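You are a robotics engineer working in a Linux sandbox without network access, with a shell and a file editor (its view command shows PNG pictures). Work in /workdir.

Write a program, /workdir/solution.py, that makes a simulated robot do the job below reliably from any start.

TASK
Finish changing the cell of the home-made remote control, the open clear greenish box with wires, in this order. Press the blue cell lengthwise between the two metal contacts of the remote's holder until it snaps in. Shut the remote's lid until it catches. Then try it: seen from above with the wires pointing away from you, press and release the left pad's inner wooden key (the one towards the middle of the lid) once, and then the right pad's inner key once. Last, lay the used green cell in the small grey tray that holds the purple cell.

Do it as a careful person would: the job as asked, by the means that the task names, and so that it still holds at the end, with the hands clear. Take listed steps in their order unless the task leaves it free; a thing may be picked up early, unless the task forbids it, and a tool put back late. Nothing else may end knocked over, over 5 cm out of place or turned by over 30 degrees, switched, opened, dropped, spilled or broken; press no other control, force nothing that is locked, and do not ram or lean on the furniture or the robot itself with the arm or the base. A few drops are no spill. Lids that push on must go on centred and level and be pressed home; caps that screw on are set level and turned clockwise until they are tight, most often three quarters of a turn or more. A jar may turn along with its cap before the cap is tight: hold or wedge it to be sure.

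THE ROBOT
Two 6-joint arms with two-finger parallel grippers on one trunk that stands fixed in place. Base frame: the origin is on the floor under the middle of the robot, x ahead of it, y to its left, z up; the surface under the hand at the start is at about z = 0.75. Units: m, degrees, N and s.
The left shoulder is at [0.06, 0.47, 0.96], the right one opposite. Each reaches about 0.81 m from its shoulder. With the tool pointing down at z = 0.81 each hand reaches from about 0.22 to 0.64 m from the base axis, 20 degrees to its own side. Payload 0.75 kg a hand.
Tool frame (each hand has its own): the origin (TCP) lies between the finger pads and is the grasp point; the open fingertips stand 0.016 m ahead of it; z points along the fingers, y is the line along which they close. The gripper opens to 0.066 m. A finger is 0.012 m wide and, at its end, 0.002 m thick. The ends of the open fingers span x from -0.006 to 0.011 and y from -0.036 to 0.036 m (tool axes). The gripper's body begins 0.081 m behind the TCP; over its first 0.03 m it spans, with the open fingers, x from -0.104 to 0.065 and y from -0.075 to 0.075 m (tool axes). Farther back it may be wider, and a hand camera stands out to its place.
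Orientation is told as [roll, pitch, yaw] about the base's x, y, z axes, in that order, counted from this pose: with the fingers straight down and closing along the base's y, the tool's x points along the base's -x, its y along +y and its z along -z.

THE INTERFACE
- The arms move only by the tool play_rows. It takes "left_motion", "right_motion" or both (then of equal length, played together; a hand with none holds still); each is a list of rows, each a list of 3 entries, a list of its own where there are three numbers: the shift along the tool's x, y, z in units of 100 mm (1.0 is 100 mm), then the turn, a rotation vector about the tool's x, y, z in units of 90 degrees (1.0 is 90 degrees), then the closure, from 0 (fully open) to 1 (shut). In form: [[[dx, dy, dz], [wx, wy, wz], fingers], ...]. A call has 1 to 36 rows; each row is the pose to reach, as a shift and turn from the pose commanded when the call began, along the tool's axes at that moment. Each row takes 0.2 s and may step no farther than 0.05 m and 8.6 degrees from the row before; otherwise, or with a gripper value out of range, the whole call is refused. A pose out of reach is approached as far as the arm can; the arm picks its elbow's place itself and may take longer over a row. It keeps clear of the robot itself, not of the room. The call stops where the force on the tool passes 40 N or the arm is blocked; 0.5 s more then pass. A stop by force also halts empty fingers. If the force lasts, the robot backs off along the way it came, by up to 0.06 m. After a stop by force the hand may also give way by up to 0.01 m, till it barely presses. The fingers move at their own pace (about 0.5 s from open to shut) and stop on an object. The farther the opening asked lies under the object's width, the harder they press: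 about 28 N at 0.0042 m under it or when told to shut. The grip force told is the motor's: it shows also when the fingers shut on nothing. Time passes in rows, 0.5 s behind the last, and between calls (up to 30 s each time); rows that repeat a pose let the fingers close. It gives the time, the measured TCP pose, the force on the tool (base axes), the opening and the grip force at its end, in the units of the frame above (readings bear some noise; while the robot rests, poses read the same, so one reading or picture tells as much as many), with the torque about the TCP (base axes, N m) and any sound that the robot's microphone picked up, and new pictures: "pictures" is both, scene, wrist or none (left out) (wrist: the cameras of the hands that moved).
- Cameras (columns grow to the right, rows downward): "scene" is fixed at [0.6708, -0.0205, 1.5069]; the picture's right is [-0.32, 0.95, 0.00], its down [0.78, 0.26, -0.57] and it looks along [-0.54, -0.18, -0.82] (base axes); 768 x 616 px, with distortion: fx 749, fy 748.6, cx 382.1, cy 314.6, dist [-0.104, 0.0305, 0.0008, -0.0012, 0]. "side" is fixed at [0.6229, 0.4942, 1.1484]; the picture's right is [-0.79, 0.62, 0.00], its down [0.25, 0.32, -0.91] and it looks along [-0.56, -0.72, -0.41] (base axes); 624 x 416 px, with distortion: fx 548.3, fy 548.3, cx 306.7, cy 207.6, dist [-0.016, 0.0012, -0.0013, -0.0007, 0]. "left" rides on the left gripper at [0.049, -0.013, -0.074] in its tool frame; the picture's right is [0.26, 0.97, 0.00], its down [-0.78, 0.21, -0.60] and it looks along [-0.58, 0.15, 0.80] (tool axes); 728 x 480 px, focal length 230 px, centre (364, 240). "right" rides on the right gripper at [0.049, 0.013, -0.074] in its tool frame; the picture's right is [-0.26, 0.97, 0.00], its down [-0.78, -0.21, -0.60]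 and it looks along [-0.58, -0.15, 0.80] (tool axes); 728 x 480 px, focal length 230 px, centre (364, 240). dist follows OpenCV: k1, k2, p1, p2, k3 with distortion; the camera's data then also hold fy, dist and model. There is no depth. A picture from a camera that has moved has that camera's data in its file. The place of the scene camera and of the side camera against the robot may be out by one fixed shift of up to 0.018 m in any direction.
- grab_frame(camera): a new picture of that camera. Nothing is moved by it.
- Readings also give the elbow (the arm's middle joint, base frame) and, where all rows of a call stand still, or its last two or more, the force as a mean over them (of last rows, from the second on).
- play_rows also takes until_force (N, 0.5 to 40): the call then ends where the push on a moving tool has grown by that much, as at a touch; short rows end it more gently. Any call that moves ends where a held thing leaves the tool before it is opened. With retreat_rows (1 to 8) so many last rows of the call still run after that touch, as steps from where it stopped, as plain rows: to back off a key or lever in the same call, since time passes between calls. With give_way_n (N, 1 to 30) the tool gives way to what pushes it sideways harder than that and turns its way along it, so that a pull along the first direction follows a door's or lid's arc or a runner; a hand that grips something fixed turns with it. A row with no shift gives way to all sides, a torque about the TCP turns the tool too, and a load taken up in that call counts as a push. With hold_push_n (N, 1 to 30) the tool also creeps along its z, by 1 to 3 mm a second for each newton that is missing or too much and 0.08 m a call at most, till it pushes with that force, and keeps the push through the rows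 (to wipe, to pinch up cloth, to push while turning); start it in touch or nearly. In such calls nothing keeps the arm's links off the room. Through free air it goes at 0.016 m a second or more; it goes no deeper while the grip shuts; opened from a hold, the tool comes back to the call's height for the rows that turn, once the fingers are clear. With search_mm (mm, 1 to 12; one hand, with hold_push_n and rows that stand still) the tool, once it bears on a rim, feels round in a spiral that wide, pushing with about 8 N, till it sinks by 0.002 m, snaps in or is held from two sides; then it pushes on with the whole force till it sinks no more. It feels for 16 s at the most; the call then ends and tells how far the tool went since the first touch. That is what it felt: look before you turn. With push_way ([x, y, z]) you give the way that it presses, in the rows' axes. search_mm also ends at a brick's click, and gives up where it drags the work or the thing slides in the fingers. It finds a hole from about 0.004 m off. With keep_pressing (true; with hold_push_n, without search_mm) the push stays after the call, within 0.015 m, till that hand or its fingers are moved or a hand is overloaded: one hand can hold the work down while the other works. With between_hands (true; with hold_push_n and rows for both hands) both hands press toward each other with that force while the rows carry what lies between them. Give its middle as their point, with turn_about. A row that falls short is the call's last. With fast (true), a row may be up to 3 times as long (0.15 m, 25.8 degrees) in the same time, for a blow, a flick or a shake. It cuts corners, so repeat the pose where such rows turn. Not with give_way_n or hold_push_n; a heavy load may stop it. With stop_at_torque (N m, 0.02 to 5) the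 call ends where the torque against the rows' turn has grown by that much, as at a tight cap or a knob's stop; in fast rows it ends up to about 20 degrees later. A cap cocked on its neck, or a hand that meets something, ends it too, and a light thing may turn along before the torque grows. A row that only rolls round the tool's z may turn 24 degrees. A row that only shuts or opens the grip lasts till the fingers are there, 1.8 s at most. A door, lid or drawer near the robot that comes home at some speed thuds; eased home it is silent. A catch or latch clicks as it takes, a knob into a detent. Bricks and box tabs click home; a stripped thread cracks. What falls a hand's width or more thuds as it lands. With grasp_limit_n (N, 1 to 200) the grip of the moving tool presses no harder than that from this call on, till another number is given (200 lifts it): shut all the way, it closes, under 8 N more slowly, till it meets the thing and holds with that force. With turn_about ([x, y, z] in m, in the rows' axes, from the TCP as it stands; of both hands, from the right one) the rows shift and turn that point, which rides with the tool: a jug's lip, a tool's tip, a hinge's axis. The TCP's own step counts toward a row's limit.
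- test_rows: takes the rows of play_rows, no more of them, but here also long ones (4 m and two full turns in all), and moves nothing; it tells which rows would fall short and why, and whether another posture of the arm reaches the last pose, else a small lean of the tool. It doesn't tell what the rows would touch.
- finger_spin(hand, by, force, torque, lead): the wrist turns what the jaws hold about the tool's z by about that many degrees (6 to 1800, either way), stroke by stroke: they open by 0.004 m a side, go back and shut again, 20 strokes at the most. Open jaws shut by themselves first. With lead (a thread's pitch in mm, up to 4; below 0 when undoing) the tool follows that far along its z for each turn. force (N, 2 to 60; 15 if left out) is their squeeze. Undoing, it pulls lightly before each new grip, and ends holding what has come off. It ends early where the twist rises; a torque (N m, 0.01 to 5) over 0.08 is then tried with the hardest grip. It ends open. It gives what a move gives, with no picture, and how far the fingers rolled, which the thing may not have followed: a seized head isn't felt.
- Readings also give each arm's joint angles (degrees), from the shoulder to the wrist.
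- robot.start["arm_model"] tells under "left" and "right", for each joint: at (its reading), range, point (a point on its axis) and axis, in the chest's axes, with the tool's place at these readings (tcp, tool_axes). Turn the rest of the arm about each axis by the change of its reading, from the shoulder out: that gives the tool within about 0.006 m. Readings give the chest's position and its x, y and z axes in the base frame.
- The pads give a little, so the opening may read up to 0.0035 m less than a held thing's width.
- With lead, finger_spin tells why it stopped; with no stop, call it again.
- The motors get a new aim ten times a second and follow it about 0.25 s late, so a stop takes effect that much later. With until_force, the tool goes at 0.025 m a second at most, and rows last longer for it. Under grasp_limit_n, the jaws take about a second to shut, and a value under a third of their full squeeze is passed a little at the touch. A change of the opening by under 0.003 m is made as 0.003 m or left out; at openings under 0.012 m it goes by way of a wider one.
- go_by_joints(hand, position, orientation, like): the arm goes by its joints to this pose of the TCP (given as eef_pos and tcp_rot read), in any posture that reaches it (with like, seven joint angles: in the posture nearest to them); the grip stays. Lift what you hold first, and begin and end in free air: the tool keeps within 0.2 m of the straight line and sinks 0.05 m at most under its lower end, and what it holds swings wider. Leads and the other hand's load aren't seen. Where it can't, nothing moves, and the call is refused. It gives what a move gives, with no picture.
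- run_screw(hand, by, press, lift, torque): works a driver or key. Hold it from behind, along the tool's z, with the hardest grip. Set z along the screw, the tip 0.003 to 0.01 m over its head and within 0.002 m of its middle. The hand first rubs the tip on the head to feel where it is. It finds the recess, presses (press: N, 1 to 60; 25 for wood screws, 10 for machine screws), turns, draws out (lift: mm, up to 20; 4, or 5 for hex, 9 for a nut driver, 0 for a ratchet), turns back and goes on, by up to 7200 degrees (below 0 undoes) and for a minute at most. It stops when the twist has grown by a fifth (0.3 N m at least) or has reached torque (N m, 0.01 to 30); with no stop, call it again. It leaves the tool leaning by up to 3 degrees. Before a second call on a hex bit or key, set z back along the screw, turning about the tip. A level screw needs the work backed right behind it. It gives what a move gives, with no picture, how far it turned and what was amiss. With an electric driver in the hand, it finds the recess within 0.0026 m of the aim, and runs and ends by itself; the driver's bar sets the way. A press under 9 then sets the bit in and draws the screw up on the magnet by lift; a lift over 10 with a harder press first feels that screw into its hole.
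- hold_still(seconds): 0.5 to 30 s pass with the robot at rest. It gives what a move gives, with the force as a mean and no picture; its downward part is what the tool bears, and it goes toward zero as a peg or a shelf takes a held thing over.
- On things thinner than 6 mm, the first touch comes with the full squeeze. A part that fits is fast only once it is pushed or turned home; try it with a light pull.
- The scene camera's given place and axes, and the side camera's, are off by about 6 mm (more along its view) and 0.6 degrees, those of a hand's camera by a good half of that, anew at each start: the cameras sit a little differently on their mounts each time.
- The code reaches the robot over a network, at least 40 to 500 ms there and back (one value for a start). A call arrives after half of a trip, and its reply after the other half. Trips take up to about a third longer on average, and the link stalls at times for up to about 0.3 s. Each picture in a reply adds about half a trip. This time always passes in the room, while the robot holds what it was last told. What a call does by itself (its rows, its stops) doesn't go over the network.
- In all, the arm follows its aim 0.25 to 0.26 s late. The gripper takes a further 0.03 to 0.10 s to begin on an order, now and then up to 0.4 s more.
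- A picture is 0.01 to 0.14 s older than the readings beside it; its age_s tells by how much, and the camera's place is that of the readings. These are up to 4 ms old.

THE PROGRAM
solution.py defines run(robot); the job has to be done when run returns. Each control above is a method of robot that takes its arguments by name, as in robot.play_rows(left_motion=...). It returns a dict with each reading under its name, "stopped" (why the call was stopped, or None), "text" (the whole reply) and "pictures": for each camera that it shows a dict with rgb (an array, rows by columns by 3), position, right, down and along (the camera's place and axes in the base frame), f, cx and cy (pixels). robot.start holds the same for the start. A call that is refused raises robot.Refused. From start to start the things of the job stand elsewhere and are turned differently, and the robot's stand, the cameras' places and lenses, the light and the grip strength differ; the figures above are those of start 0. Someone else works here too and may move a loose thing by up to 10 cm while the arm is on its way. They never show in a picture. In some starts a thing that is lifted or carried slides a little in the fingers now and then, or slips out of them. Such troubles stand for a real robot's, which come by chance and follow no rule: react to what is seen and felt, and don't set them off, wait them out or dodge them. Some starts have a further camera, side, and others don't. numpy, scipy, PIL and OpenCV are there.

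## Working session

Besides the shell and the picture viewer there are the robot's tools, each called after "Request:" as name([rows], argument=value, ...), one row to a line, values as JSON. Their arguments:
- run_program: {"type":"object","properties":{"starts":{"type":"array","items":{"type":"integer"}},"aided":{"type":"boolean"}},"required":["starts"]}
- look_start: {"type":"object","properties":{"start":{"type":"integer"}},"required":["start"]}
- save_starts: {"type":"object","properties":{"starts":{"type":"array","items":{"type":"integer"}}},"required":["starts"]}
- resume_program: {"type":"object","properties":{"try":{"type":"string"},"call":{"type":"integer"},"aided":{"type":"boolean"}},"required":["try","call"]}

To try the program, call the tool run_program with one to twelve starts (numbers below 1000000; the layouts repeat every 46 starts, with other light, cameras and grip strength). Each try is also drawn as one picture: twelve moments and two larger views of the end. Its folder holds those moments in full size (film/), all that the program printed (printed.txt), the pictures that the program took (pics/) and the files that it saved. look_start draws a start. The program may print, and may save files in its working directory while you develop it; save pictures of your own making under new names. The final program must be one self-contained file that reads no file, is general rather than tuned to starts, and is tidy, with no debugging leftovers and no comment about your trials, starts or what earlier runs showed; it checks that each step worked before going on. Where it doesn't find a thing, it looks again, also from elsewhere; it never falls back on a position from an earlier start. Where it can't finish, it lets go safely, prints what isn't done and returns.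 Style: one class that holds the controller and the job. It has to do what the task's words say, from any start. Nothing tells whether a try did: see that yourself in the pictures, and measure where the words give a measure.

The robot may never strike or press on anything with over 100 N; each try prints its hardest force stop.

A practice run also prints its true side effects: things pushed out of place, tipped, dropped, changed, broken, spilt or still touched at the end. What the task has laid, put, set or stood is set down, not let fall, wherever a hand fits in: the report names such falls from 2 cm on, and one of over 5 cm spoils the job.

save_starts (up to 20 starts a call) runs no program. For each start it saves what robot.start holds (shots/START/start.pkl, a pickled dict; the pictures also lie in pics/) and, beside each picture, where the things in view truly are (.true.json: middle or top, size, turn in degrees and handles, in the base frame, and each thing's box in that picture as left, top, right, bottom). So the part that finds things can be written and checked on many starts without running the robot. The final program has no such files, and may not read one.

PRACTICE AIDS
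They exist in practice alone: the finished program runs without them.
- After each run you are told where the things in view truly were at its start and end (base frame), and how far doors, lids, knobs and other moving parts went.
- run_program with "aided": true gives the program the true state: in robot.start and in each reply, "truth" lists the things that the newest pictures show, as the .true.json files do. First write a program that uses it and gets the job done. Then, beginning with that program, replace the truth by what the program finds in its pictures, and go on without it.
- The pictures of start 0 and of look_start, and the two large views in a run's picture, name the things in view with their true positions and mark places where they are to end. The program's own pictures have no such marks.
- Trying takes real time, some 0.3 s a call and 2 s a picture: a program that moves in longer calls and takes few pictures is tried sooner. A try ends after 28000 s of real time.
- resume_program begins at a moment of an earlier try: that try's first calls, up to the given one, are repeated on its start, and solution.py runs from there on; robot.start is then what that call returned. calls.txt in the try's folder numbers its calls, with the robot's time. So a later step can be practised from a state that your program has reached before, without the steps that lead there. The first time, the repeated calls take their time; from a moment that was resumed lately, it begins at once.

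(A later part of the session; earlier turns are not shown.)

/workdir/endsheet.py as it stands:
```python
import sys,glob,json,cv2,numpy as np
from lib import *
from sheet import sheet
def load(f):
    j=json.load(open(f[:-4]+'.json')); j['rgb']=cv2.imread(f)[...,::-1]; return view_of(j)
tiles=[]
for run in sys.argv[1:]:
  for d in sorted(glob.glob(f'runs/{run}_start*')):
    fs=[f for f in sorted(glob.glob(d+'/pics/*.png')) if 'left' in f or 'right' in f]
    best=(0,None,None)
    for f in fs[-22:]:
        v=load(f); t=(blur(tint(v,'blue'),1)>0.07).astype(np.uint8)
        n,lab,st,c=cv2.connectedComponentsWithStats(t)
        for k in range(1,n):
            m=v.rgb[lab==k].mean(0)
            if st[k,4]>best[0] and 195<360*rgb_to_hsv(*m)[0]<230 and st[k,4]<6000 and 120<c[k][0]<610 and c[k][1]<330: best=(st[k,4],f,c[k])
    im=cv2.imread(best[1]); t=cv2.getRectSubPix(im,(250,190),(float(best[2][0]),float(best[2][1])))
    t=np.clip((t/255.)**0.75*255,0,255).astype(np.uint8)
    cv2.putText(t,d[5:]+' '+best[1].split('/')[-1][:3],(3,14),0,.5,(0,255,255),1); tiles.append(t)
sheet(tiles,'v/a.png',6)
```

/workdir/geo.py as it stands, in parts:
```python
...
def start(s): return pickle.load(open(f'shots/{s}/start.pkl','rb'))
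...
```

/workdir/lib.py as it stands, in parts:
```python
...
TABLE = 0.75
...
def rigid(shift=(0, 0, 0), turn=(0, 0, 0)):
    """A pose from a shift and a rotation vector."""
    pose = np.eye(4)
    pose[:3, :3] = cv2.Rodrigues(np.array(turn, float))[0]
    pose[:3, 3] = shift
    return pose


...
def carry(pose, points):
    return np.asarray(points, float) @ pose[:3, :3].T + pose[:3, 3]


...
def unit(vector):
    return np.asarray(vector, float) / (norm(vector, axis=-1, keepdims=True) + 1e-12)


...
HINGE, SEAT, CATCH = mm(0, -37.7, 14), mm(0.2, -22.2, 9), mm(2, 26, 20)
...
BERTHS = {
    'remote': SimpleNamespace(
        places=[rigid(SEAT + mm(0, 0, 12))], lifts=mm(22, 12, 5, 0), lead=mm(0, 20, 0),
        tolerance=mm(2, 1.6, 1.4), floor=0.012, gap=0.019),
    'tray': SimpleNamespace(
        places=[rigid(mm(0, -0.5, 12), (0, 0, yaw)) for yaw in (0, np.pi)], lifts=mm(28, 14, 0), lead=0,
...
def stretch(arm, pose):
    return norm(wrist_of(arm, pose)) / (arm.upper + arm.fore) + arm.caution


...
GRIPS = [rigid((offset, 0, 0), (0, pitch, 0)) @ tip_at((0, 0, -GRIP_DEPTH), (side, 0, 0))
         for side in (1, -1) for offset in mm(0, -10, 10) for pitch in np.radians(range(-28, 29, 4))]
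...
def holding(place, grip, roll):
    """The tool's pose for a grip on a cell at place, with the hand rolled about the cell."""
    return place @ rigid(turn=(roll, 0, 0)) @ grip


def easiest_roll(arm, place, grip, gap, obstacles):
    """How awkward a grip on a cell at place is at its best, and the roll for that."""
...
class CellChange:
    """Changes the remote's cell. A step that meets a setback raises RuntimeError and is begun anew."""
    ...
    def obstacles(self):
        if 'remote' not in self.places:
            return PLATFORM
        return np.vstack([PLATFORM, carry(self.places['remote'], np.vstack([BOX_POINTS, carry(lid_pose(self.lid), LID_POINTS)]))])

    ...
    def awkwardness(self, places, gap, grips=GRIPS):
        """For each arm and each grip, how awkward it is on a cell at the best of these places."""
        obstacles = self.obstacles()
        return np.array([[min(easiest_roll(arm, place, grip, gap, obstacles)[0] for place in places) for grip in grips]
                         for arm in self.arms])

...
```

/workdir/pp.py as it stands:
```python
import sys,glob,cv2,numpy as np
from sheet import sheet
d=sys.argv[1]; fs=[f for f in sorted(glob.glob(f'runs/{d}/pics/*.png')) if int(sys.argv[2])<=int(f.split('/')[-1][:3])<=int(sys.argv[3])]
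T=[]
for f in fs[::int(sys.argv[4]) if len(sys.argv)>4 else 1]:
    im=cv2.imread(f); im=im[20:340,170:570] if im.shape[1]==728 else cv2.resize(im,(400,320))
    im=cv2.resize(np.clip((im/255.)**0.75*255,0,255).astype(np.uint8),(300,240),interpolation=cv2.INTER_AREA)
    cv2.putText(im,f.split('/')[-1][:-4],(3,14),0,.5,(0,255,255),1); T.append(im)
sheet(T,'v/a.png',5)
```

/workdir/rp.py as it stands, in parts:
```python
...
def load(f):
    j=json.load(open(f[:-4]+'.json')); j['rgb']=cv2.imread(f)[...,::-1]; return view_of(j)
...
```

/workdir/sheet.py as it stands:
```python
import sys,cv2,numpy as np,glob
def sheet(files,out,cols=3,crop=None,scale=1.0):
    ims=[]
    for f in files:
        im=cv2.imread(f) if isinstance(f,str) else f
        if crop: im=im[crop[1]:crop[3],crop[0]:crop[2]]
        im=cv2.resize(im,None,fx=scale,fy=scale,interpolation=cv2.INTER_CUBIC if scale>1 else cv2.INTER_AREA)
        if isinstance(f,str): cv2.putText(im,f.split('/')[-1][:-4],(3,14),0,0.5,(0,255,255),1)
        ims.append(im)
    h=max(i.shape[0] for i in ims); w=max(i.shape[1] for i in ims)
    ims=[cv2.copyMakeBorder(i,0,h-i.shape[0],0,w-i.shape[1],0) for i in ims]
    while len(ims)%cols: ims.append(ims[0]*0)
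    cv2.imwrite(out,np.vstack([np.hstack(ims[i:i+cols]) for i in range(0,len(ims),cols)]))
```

```bash
cd /workdir; python pp.py 086_start669 60 260 5; cat dbg.py | head -70; cat ins.py | head -40
```

```text
import pickle,sys,time,traceback,os
np.set_printoptions(precision=1,suppress=True,linewidth=200)
class Dbg(CellChange):
    def __init__(self,robot):
        self.pics=[]; self.calls=[]; self.truth={}; self.f=open('log.txt','w'); self.stack=[]; self.t=0; self.t0=time.time(); self.moving='blue'
        super().__init__(robot); self.note(robot.start)
    @property
    def tag(self): return self.stack[-1] if self.stack else ''
    def say(self,*a): print(*a,file=self.f,flush=True)
    def note(self,reply):
        for t in reply.get('truth') or []:
            n=t['name']
            if n=='lithium cell':
                c=np.array(t['centre']); known={k:norm(c-self.truth[k]['centre']) for k in ('blue','green','purple') if k in self.truth}
                n=next((k for k,d in known.items() if d<0.003),None)
                if n is None and 'purple' not in self.truth and t['tilt']>5 and c[1]>0.03 and abs(t['yaw']+89)<3 and c[2]<0.765: n='purple'
                if n is None: n='blue' if ('blue' not in self.truth and t['yaw']==-90) else 'green' if 'green' not in self.truth else self.moving
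            if 'centre' in t: self.truth[n]=t
    def read(self,reply):
        super().read(reply); self.t=reply['t']
        self.calls.append(dict(tag=self.tag,t=reply['t'],arms={a.name:(a.at,getattr(a,'aim',None),a.opening) for a in self.arms},r={k:v for k,v in reply.items() if k not in('pictures','truth','arm_model')}))
        extra=[k for k in reply if not k.startswith(('left_','right_','chest','arm_model')) and k not in('t','stopped','text','pictures','truth') and 'joints allow' not in k and 'stops so far' not in k]
        if reply.get('stopped') or extra: self.say('  !!',reply['t'],reply.get('stopped'),{k:reply[k] for k in extra})
        return reply
    def grab(self,camera):
        reply=self.robot.grab_frame(camera=camera); self.note(reply); v=view_of(reply['pictures'][camera])
        if reply.get('heard'): self.say('  !! heard at grab',reply['heard'])
        v.cam=camera; v.tag=self.tag; v.truth=dict(self.truth); v.n=len(self.pics); v.found={}; v.lid=self.lid; v.loaded=self.loaded; v.known={k:p for k,p in self.places.items() if k not in self.missing}; v.t=self.t
        for a in self.arms:
            if a.name==camera: v.mount=a.mount; v.opening=a.opening; v.held=a.held and dict(vars(a.held))
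        self.pics.append(v)
        if len(self.pics)>3: self.pack(len(self.pics)-4)
        return v
    def pack(self,n):
        v=self.pics[n]
        if v.rgb.ndim==3: self.pics[n]=SimpleNamespace(**{**vars(v),'rgb':cv2.imencode('.png',v.rgb.astype(np.uint8))[1],'free':cv2.imencode('.png',v.free.astype(np.uint8))[1]})
    def follow(self,arm,goals,*a,**k):
        super().follow(arm,goals,*a,**k); g=goals[-1]; e=(arm.at[:3,3]-g[:3,3])*1e3
        if norm(e)>3 or VERBOSE or self.tag in('insert',): self.say('     move',arm.name,self.t,len(goals),'err',e,'str %.3f'%stretch(arm,g),'lean %.0f'%np.degrees(np.arccos(-g[2,2])))
    def true_of(self,name):
        t=self.truth.get({'remote':'remote control','tray':'cell tray'}.get(name,name))
        if t is None: return None
        return rigid(t['centre'] if name in HUES else [*t['centre'][:2],t['foot_top_z'][0]],[0,0,np.radians(t['yaw'])])
    def find(self,view,name):
        known=None if name in self.missing else self.places[name]; t0=time.time(); del SCORES[:]; ok=super().find(view,name); o=f'   {view.n} {view.cam} {name} {SCORES[:1]+SCORES[1:][-1:]} {time.time()-t0:.1f}s'
        if not ok: self.say(o,'NOT FOUND'); return ok
        P=view.found[name]=self.places[name]; T=self.true_of(name)
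        if known is not None: o+=f' d{(P[:3,3]-known[:3,3])*1e3}'
        else: o+=f' at{P[:3,3]*1e3}'
        if T is not None and (known is None or norm(P[:3,3]-T[:3,3])>.025): o+=f' vs true{(P[:3,3]-T[:3,3])*1e3}'
        if hasattr(view,'tool'):
            o+=f' tip{carry(inv(P)@view.tool,TIP)*1e3}'
            h=next(a.held for a in self.arms if a.name==view.cam)
            if h and name not in HUES:
                C=inv(P)@view.tool@h.cell; o+=f' cell{C[:3,3]*1e3} {C[1:3,0]*57.3}'
                if T is not None and h.colour in self.truth: o+=f" true{carry(inv(T),self.truth[h.colour]['centre'])*1e3}"
        if name=='remote' and T is not None and 'remote control lid' in self.truth: o+=f" lid {self.truth['remote control lid']['now']:.0f} rc {np.round(T[:2,3]*1e3).astype(int)} {self.truth['remote control']['yaw']:.0f}"
        self.say(o); return ok
    def check_grip(self,arm,view):
        self.moving=arm.held.colour; del SCORES[:]; super().check_grip(arm,view); c=view.inhand=arm.held.cell
        if VERBOSE or len(SCORES)>1 or self.tag=='pick': self.say('     held',view.n,SCORES,arm.opening,(c[:3,3]-TIP)*1e3,'%.1f'%(c[2,0]*57.3),'taken',(arm.held.taken[:3,3]-TIP)*1e3,'%.1f'%(arm.held.taken[2,0]*57.3))
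    def cell_in(self,arm,colour,name):
        C=super().cell_in(arm,colour,name); T=self.true_of(name)
        self.say('   cell_in',C[:3,3]*1e3,C[:3,0]*57.3,*(('true',carry(inv(T),self.truth[colour]['centre'])*1e3,self.truth[colour]['tilt']) if T is not None and colour in self.truth else ())); return C
    def measure_cell(self,arm):
        C=super().measure_cell(arm); self.say('   measured',SCORES[-1],C[:3,3]*1e3,C[:3,0]*57.3); return C
    def push(self,arm,contact,force,shove=0):
        h=super().push(arm,contact,force,shove); self.say('   push',force,repr(h),shove,'lean %.0f'%np.degrees(np.arccos(-contact[2,2]))); return h
import sys,glob,re
rows=[]
for r in sys.argv[1:]:
  for d in sorted(glob.glob(f'runs/{r}*')):
    try: L=open(d+'/log.txt').read().split('\n')
    except: continue
    held=[]; lean=''; plan=''
    for i,l in enumerate(L):
        if 'plan ' in l: plan=' '.join(l.split()[6:]).replace('side ','s').replace('off ','o').replace('pitch ','p').replace('roll ','r').replace('.0','')
        if ' move ' in l and not held[-1:]==['done']: lean=l.split()[-1]; st=l.split()[-3]
        if 'HELD' in l: held.append((l.split(),lean,st))
        if 'leave_in_remote' in l and held:
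            out='?'
            for m in L[i:]:
                if 'measured' in m:
                    v=[float(x) for x in re.findall(r'-?\d+\.?\d*',m)]; out='%s z%.0f t%.0f'%('BAD' if abs(v[-1])>8.6 else 'ok',v[3],v[-1]); break
                if 'snap' in m: out='snap'; break
            h,ln,st=held[-1]; met=[x for x in held if '3.5' in x[0][0]][-1][0]
            rows.append((float(h[1].split(',')[2]),f'{d[5:8]}_{d[14:]} n{len(held)} met {met[0][4]}{met[1]} {met[3]} {met[4]} rel {h[1]} {h[2]} {h[3]} {h[4]} L{ln} {plan} {out}')); held=[]
for z,r in sorted(rows):
    if z>17.4 or 'BAD' in r: print(r)
print(len(rows),'all;',sum(z<=17.4 for z,_ in rows),'low')
```

View /workdir/v/a.png

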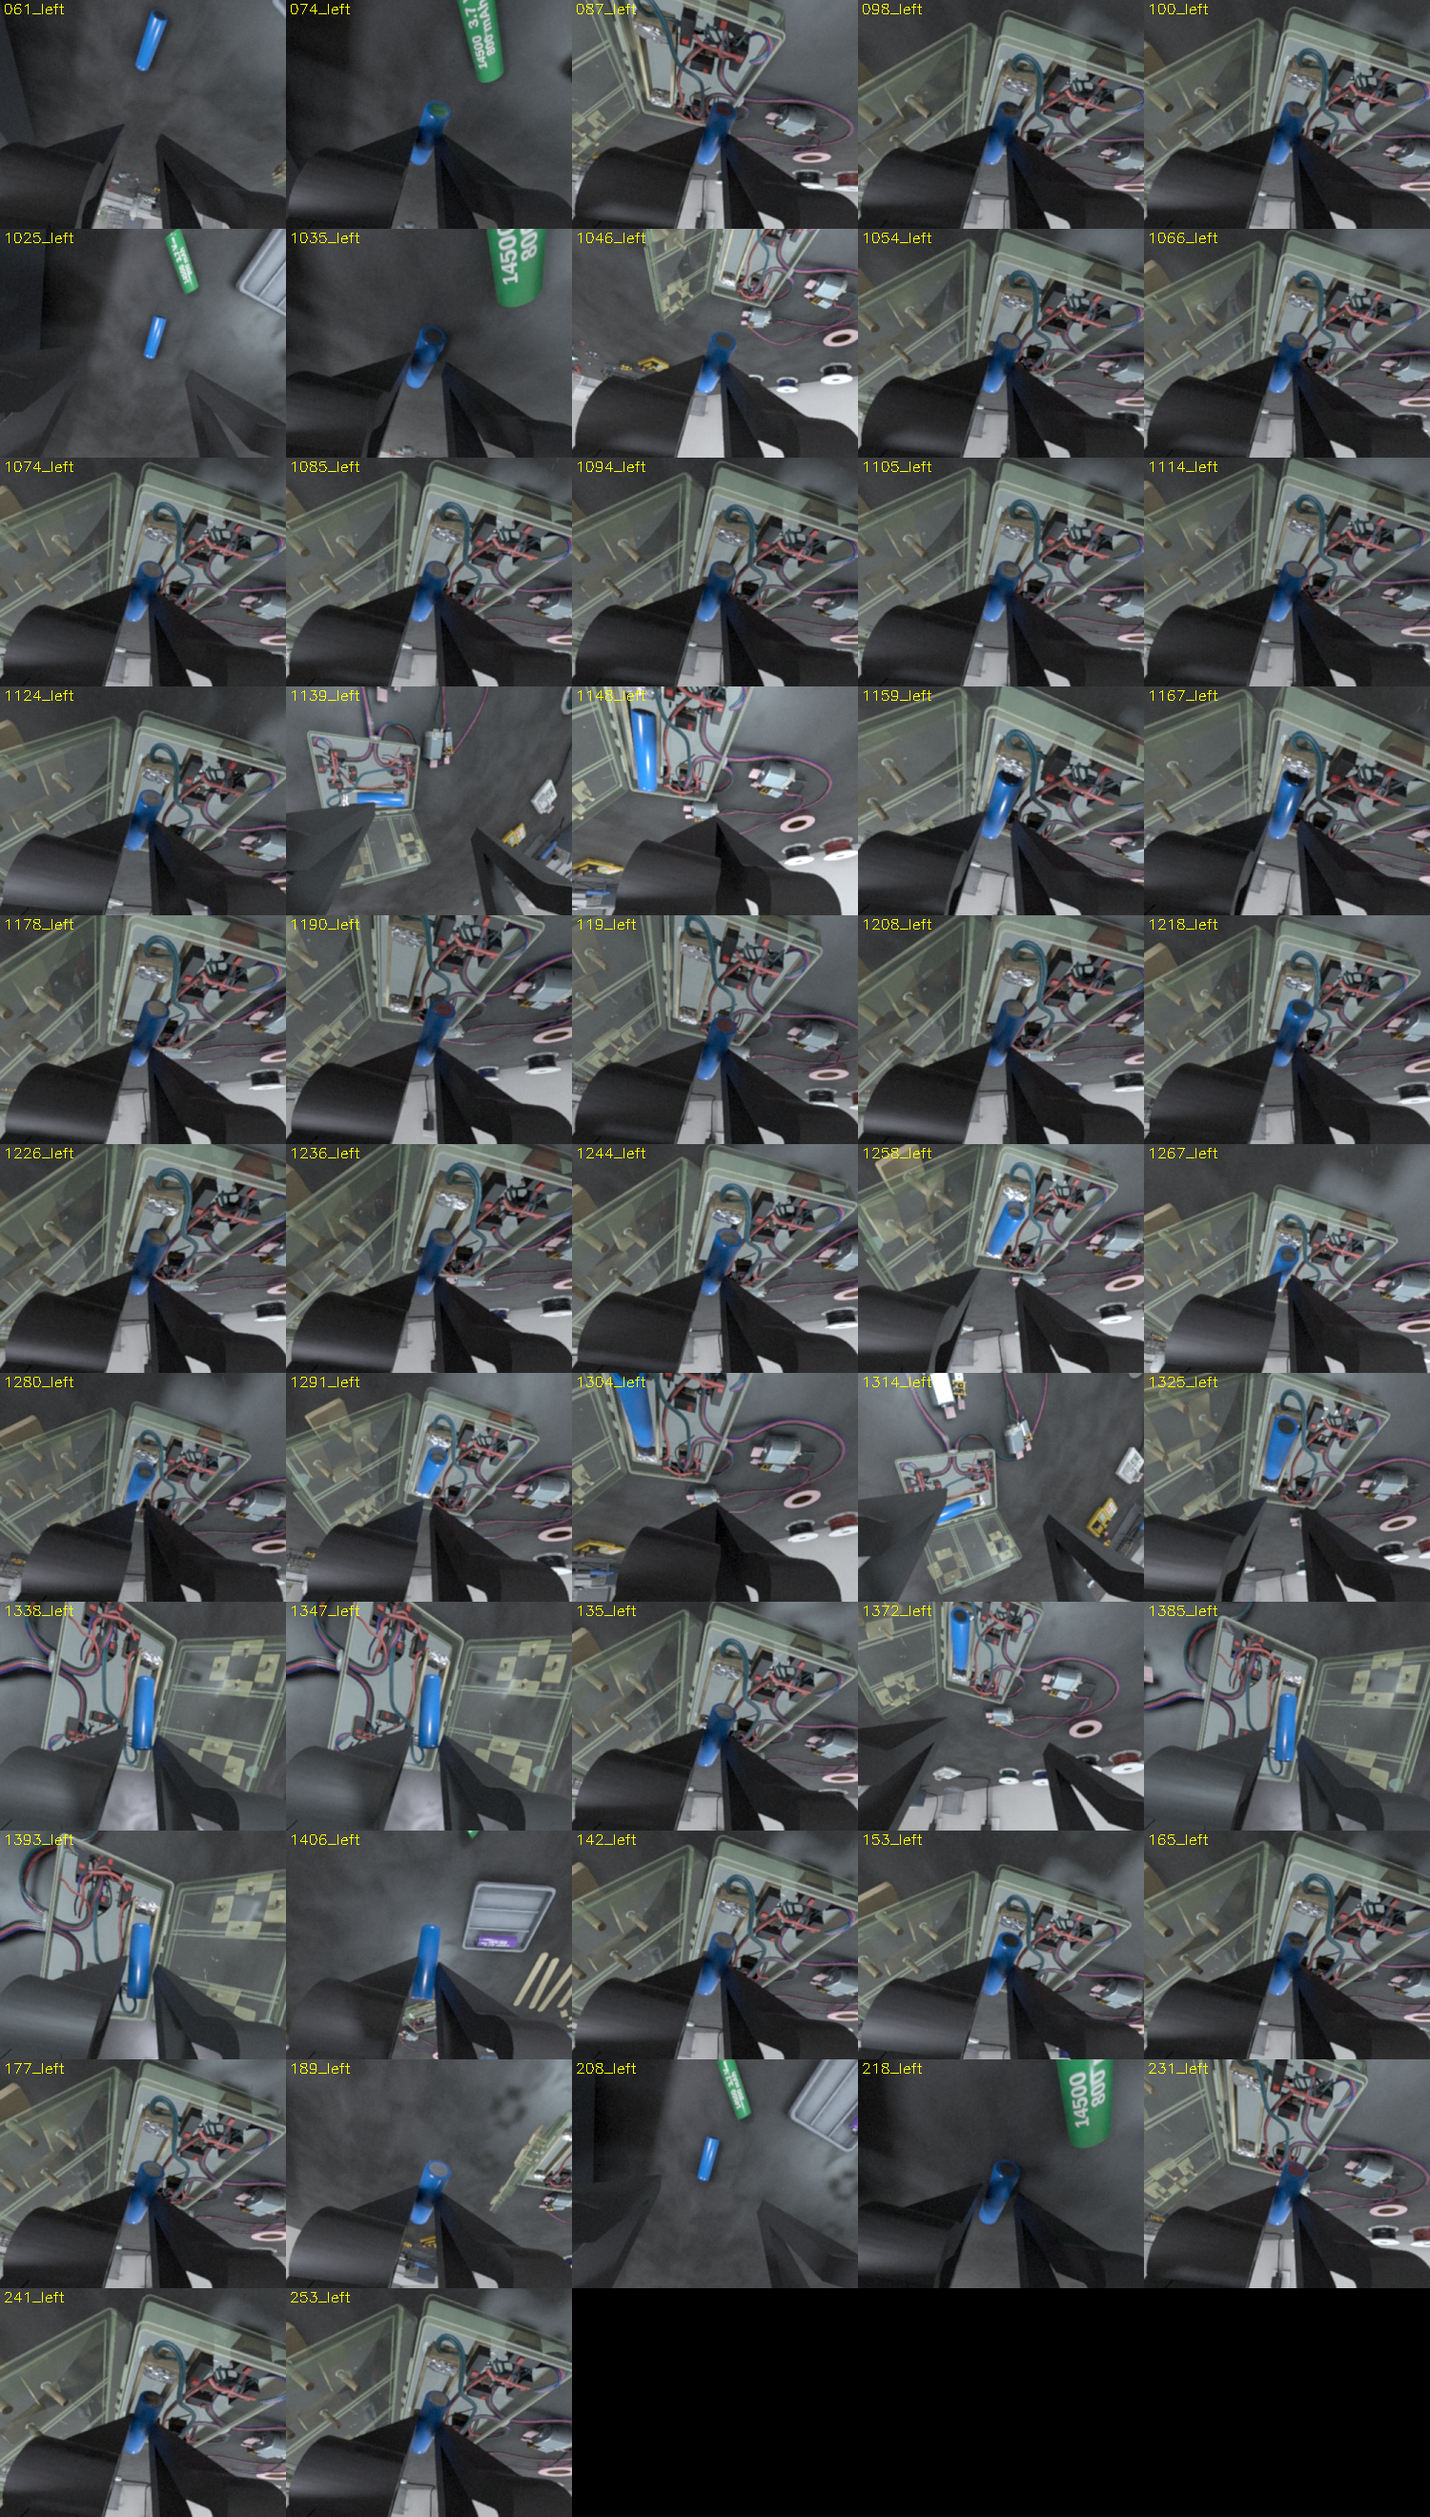

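```bash
cd /workdir
sed -i "s/int(f.split('\/')\[-1\]\[:3\])/int(f.split('\/')[-1].split('_')[0])/" pp.py
cat > aw.py <<'E'
import glob,json,pickle,re
from lib import *
np.set_printoptions(precision=1,suppress=True,linewidth=200)
L={}
for k in range(40):
    for f in glob.glob(f'shots/{k}/pics/*.true.json'):
        J=json.load(open(f)); J=J if isinstance(J,list) else J.get('things',J)
        for t in J:
            if t['name']=='remote control': L[k]=(*t['centre'][:2],t['yaw'])
L.update({40:(.508,.126,-102),41:(.4,-.012,175),42:(.387,-.102,15),43:(.356,-.015,59),44:(.387,-.03,138),45:(.52,.083,-174)})
job=CellChange(SimpleNamespace(start=pickle.load(open('shots/658/start.pkl','rb'))))
def best(P):
    job.places['remote']=P; b=P@BERTHS['remote'].places[0]
    c=job.awkwardness([b],0.019); i,g=np.unravel_index(c.argmin(),c.shape); arm=job.arms[i]
    roll=easiest_roll(arm,b,GRIPS[g],0.019,job.obstacles())[1]
    return c.min(),arm,np.degrees(np.arcsin(GRIPS[g][0,2])),np.degrees(roll),stretch(arm,holding(b,GRIPS[g],roll))
if __name__=='__main__':
  R=[]
  for k,(x,y,yaw) in sorted(L.items()):
    P=rigid((x,y,TABLE),(0,0,np.radians(yaw))); c,arm,p,r,s=best(P)
    if c<0.4: continue
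    way=unit((arm.shoulder-carry(P,SEAT))*(1,1,0))
    o=f'{k:2d} ({x:.3f},{y:.3f},{yaw:4.0f}) {arm.name:5s} way{100*P[:3,:3].T@way} cost {c:.1f} p{p:.0f} r{r:.0f} s{s:.3f}'
    for d in (0.04,):
        c2,a2,p2,r2,s2=best(rigid(d*way)@P); o+=f' | {c2:.1f} p{p2:.0f} r{r2:.0f} s{s2:.3f}'
    R.append((c,o))
  print(job.arms[0].shoulder); print('\n'.join(o for c,o in sorted(R)))
E
python aw.py
```

```text
[0.1 0.5 1. ]
37 (0.412,0.004, -36) right way[  -1.1 -100.     0. ] cost 0.4 p0 r0 s0.939 | 0.4 p0 r-5 s0.903
20 (0.496,0.079, 180) left  way[ 76.3 -64.6   0. ] cost 0.4 p0 r0 s0.937 | 0.4 p0 r-5 s0.903
39 (0.473,-0.072, 134) right way[  0.1 100.    0. ] cost 0.4 p0 r-5 s0.954 | 0.4 p0 r-5 s0.888
32 (0.435,-0.034,-126) right way[99.9 -4.3  0. ] cost 0.5 p-4 r-5 s0.933 | 0.4 p0 r-5 s0.891
 2 (0.515,0.109, 143) left  way[100.    1.3   0. ] cost 0.5 p-4 r-5 s0.943 | 0.4 p0 r-5 s0.901
45 (0.520,0.083,-174) left  way[ 71.2 -70.2   0. ] cost 0.5 p-4 r0 s0.944 | 0.4 p0 r-5 s0.928
 3 (0.568,0.149,   6) left  way[-76.7  64.2   0. ] cost 0.6 p4 r-10 s0.952 | 0.4 p0 r-5 s0.937
23 (0.521,0.067,-168) left  way[ 61.7 -78.7   0. ] cost 0.7 p-8 r0 s0.948 | 0.4 p0 r-5 s0.945
34 (0.453,-0.006, -19) right way[-37.6 -92.7   0. ] cost 0.7 p0 r5 s0.939 | 0.4 p0 r-5 s0.936
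33 (0.502,0.052,-139) left  way[ 10.1 -99.5   0. ] cost 0.7 p0 r5 s0.939 | 0.4 p0 r-5 s0.933
27 (0.519,0.062, -80) left  way[-80.2 -59.7   0. ] cost 0.7 p8 r0 s0.947 | 0.4 p0 r-5 s0.938
31 (0.465,-0.027, 110) right way[-44.8  89.4   0. ] cost 0.7 p8 r-10 s0.945 | 0.4 p0 r-5 s0.927
21 (0.509,0.022, 173) left  way[ 80.6 -59.3   0. ] cost 1.3 p-16 r0 s0.943 | 0.4 p0 r0 s0.952
 7 (0.512,0.024, 102) left  way[81.9 57.4  0. ] cost 1.3 p-16 r-10 s0.950 | 0.6 p-8 r-5 s0.939
15 (0.501,0.025,   6) left  way[-60.9  79.3   0. ] cost 1.4 p16 r-10 s0.955 | 0.5 p0 r-10 s0.945
 9 (0.496,0.001,  97) left  way[79.3 60.9  0. ] cost 1.6 p-20 r-10 s0.944 | 0.6 p-8 r-5 s0.950
 1 (0.603,0.100, -55) left  way[-94.6 -32.4   0. ] cost 1.9 p24 r0 s0.947 | 0.9 p12 r0 s0.946
25 (0.565,0.044, -57) left  way[-96.6 -25.8   0. ] cost 1.9 p24 r0 s0.952 | 0.9 p12 r0 s0.953
29 (0.570,0.032, -38) left  way[-99.7   7.9   0. ] cost 2.2 p28 r-5 s0.955 | 1.2 p16 r-5 s0.957
 6 (0.567,0.044,  -4) left  way[-79.3  61.    0. ] cost 2.5 p28 r-10 s0.950 | 1.0 p12 r-10 s0.950
16 (0.555,0.030,-169) left  way[ 62.3 -78.2   0. ] cost 3.0 p-20 r5 s0.957 | 0.9 p-4 r5 s0.955
28 (0.599,0.108,-125) left  way[   2. -100.    0.] cost 5.7 p8 r15 s0.949 | 0.7 p0 r5 s0.939
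```

```bash
cd /workdir && ls && cmp solution.py old/clean_085.py && echo same && wc -l src/*
```

```text
__pycache__
arm.py
aw.py
ba.pkl
ba.py
base.py
build.sh
c1.py
c2.py
c3.py
c4.py
c5.py
c6.py
dbg.py
dep.py
dg.sh
e3.py
e4.py
e5.py
e9.py
ed.py
endsheet.py
fing2.py
flags.py
geo.py
h1.py
h2.py
h3.py
ins.py
ins2.py
l1.py
l2.py
l3.py
l4.py
lag.pkl
lags.py
lags2.py
leadprof.pkl
leadviews.pkl
lg.py
lib.py
lid.pkl
m0.py
m1.py
mem.txt
mkleads.py
mkmodels.py
model.pkl
nf.py
old
pa.py
picks.pkl
pics
pp.py
q1.py
q2.py
q3.py
q4.py
red.py
refine.log
refine.py
refine2.py
res.py
rlid.py
rp.py
rtray.py
runs
s1.py
s10.py
s11.py
s2.py
s3.py
s4.py
s5.py
s6.py
s7.py
s8.py
s9.py
seg.sh
sheet.py
shots
show.py
shutviews.pkl
solution.py
src
start0
t1.py
t10.py
t2.py
t3.py
t4.py
t5.py
t6.py
t7.py
t8.py
t9.py
taps.py
top.py
top2.py
tr1.py
tr2.py
tr3.pkl
tr3.py
tray.pkl
v
views.pkl
views.py
vis.py
x1.py
x10.py
x11.py
x12.py
x13.py
x14.py
x15.py
x16.py
x17.py
x18.py
x19.py
x2.py
x20.py
x21.py
x22.py
x23.py
x24.py
x25.py
x26.py
x3.py
x9.py
same
   56 src/10_geometry.py
   90 src/20_pictures.py
   60 src/25_fingers.py
  115 src/30_cells.py
  185 src/35_align.py
   51 src/37_models.py
   92 src/38_models.py
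  140 src/40_arm.py
  145 src/50_plan.py
  820 src/60_job.py
 1754 total
```

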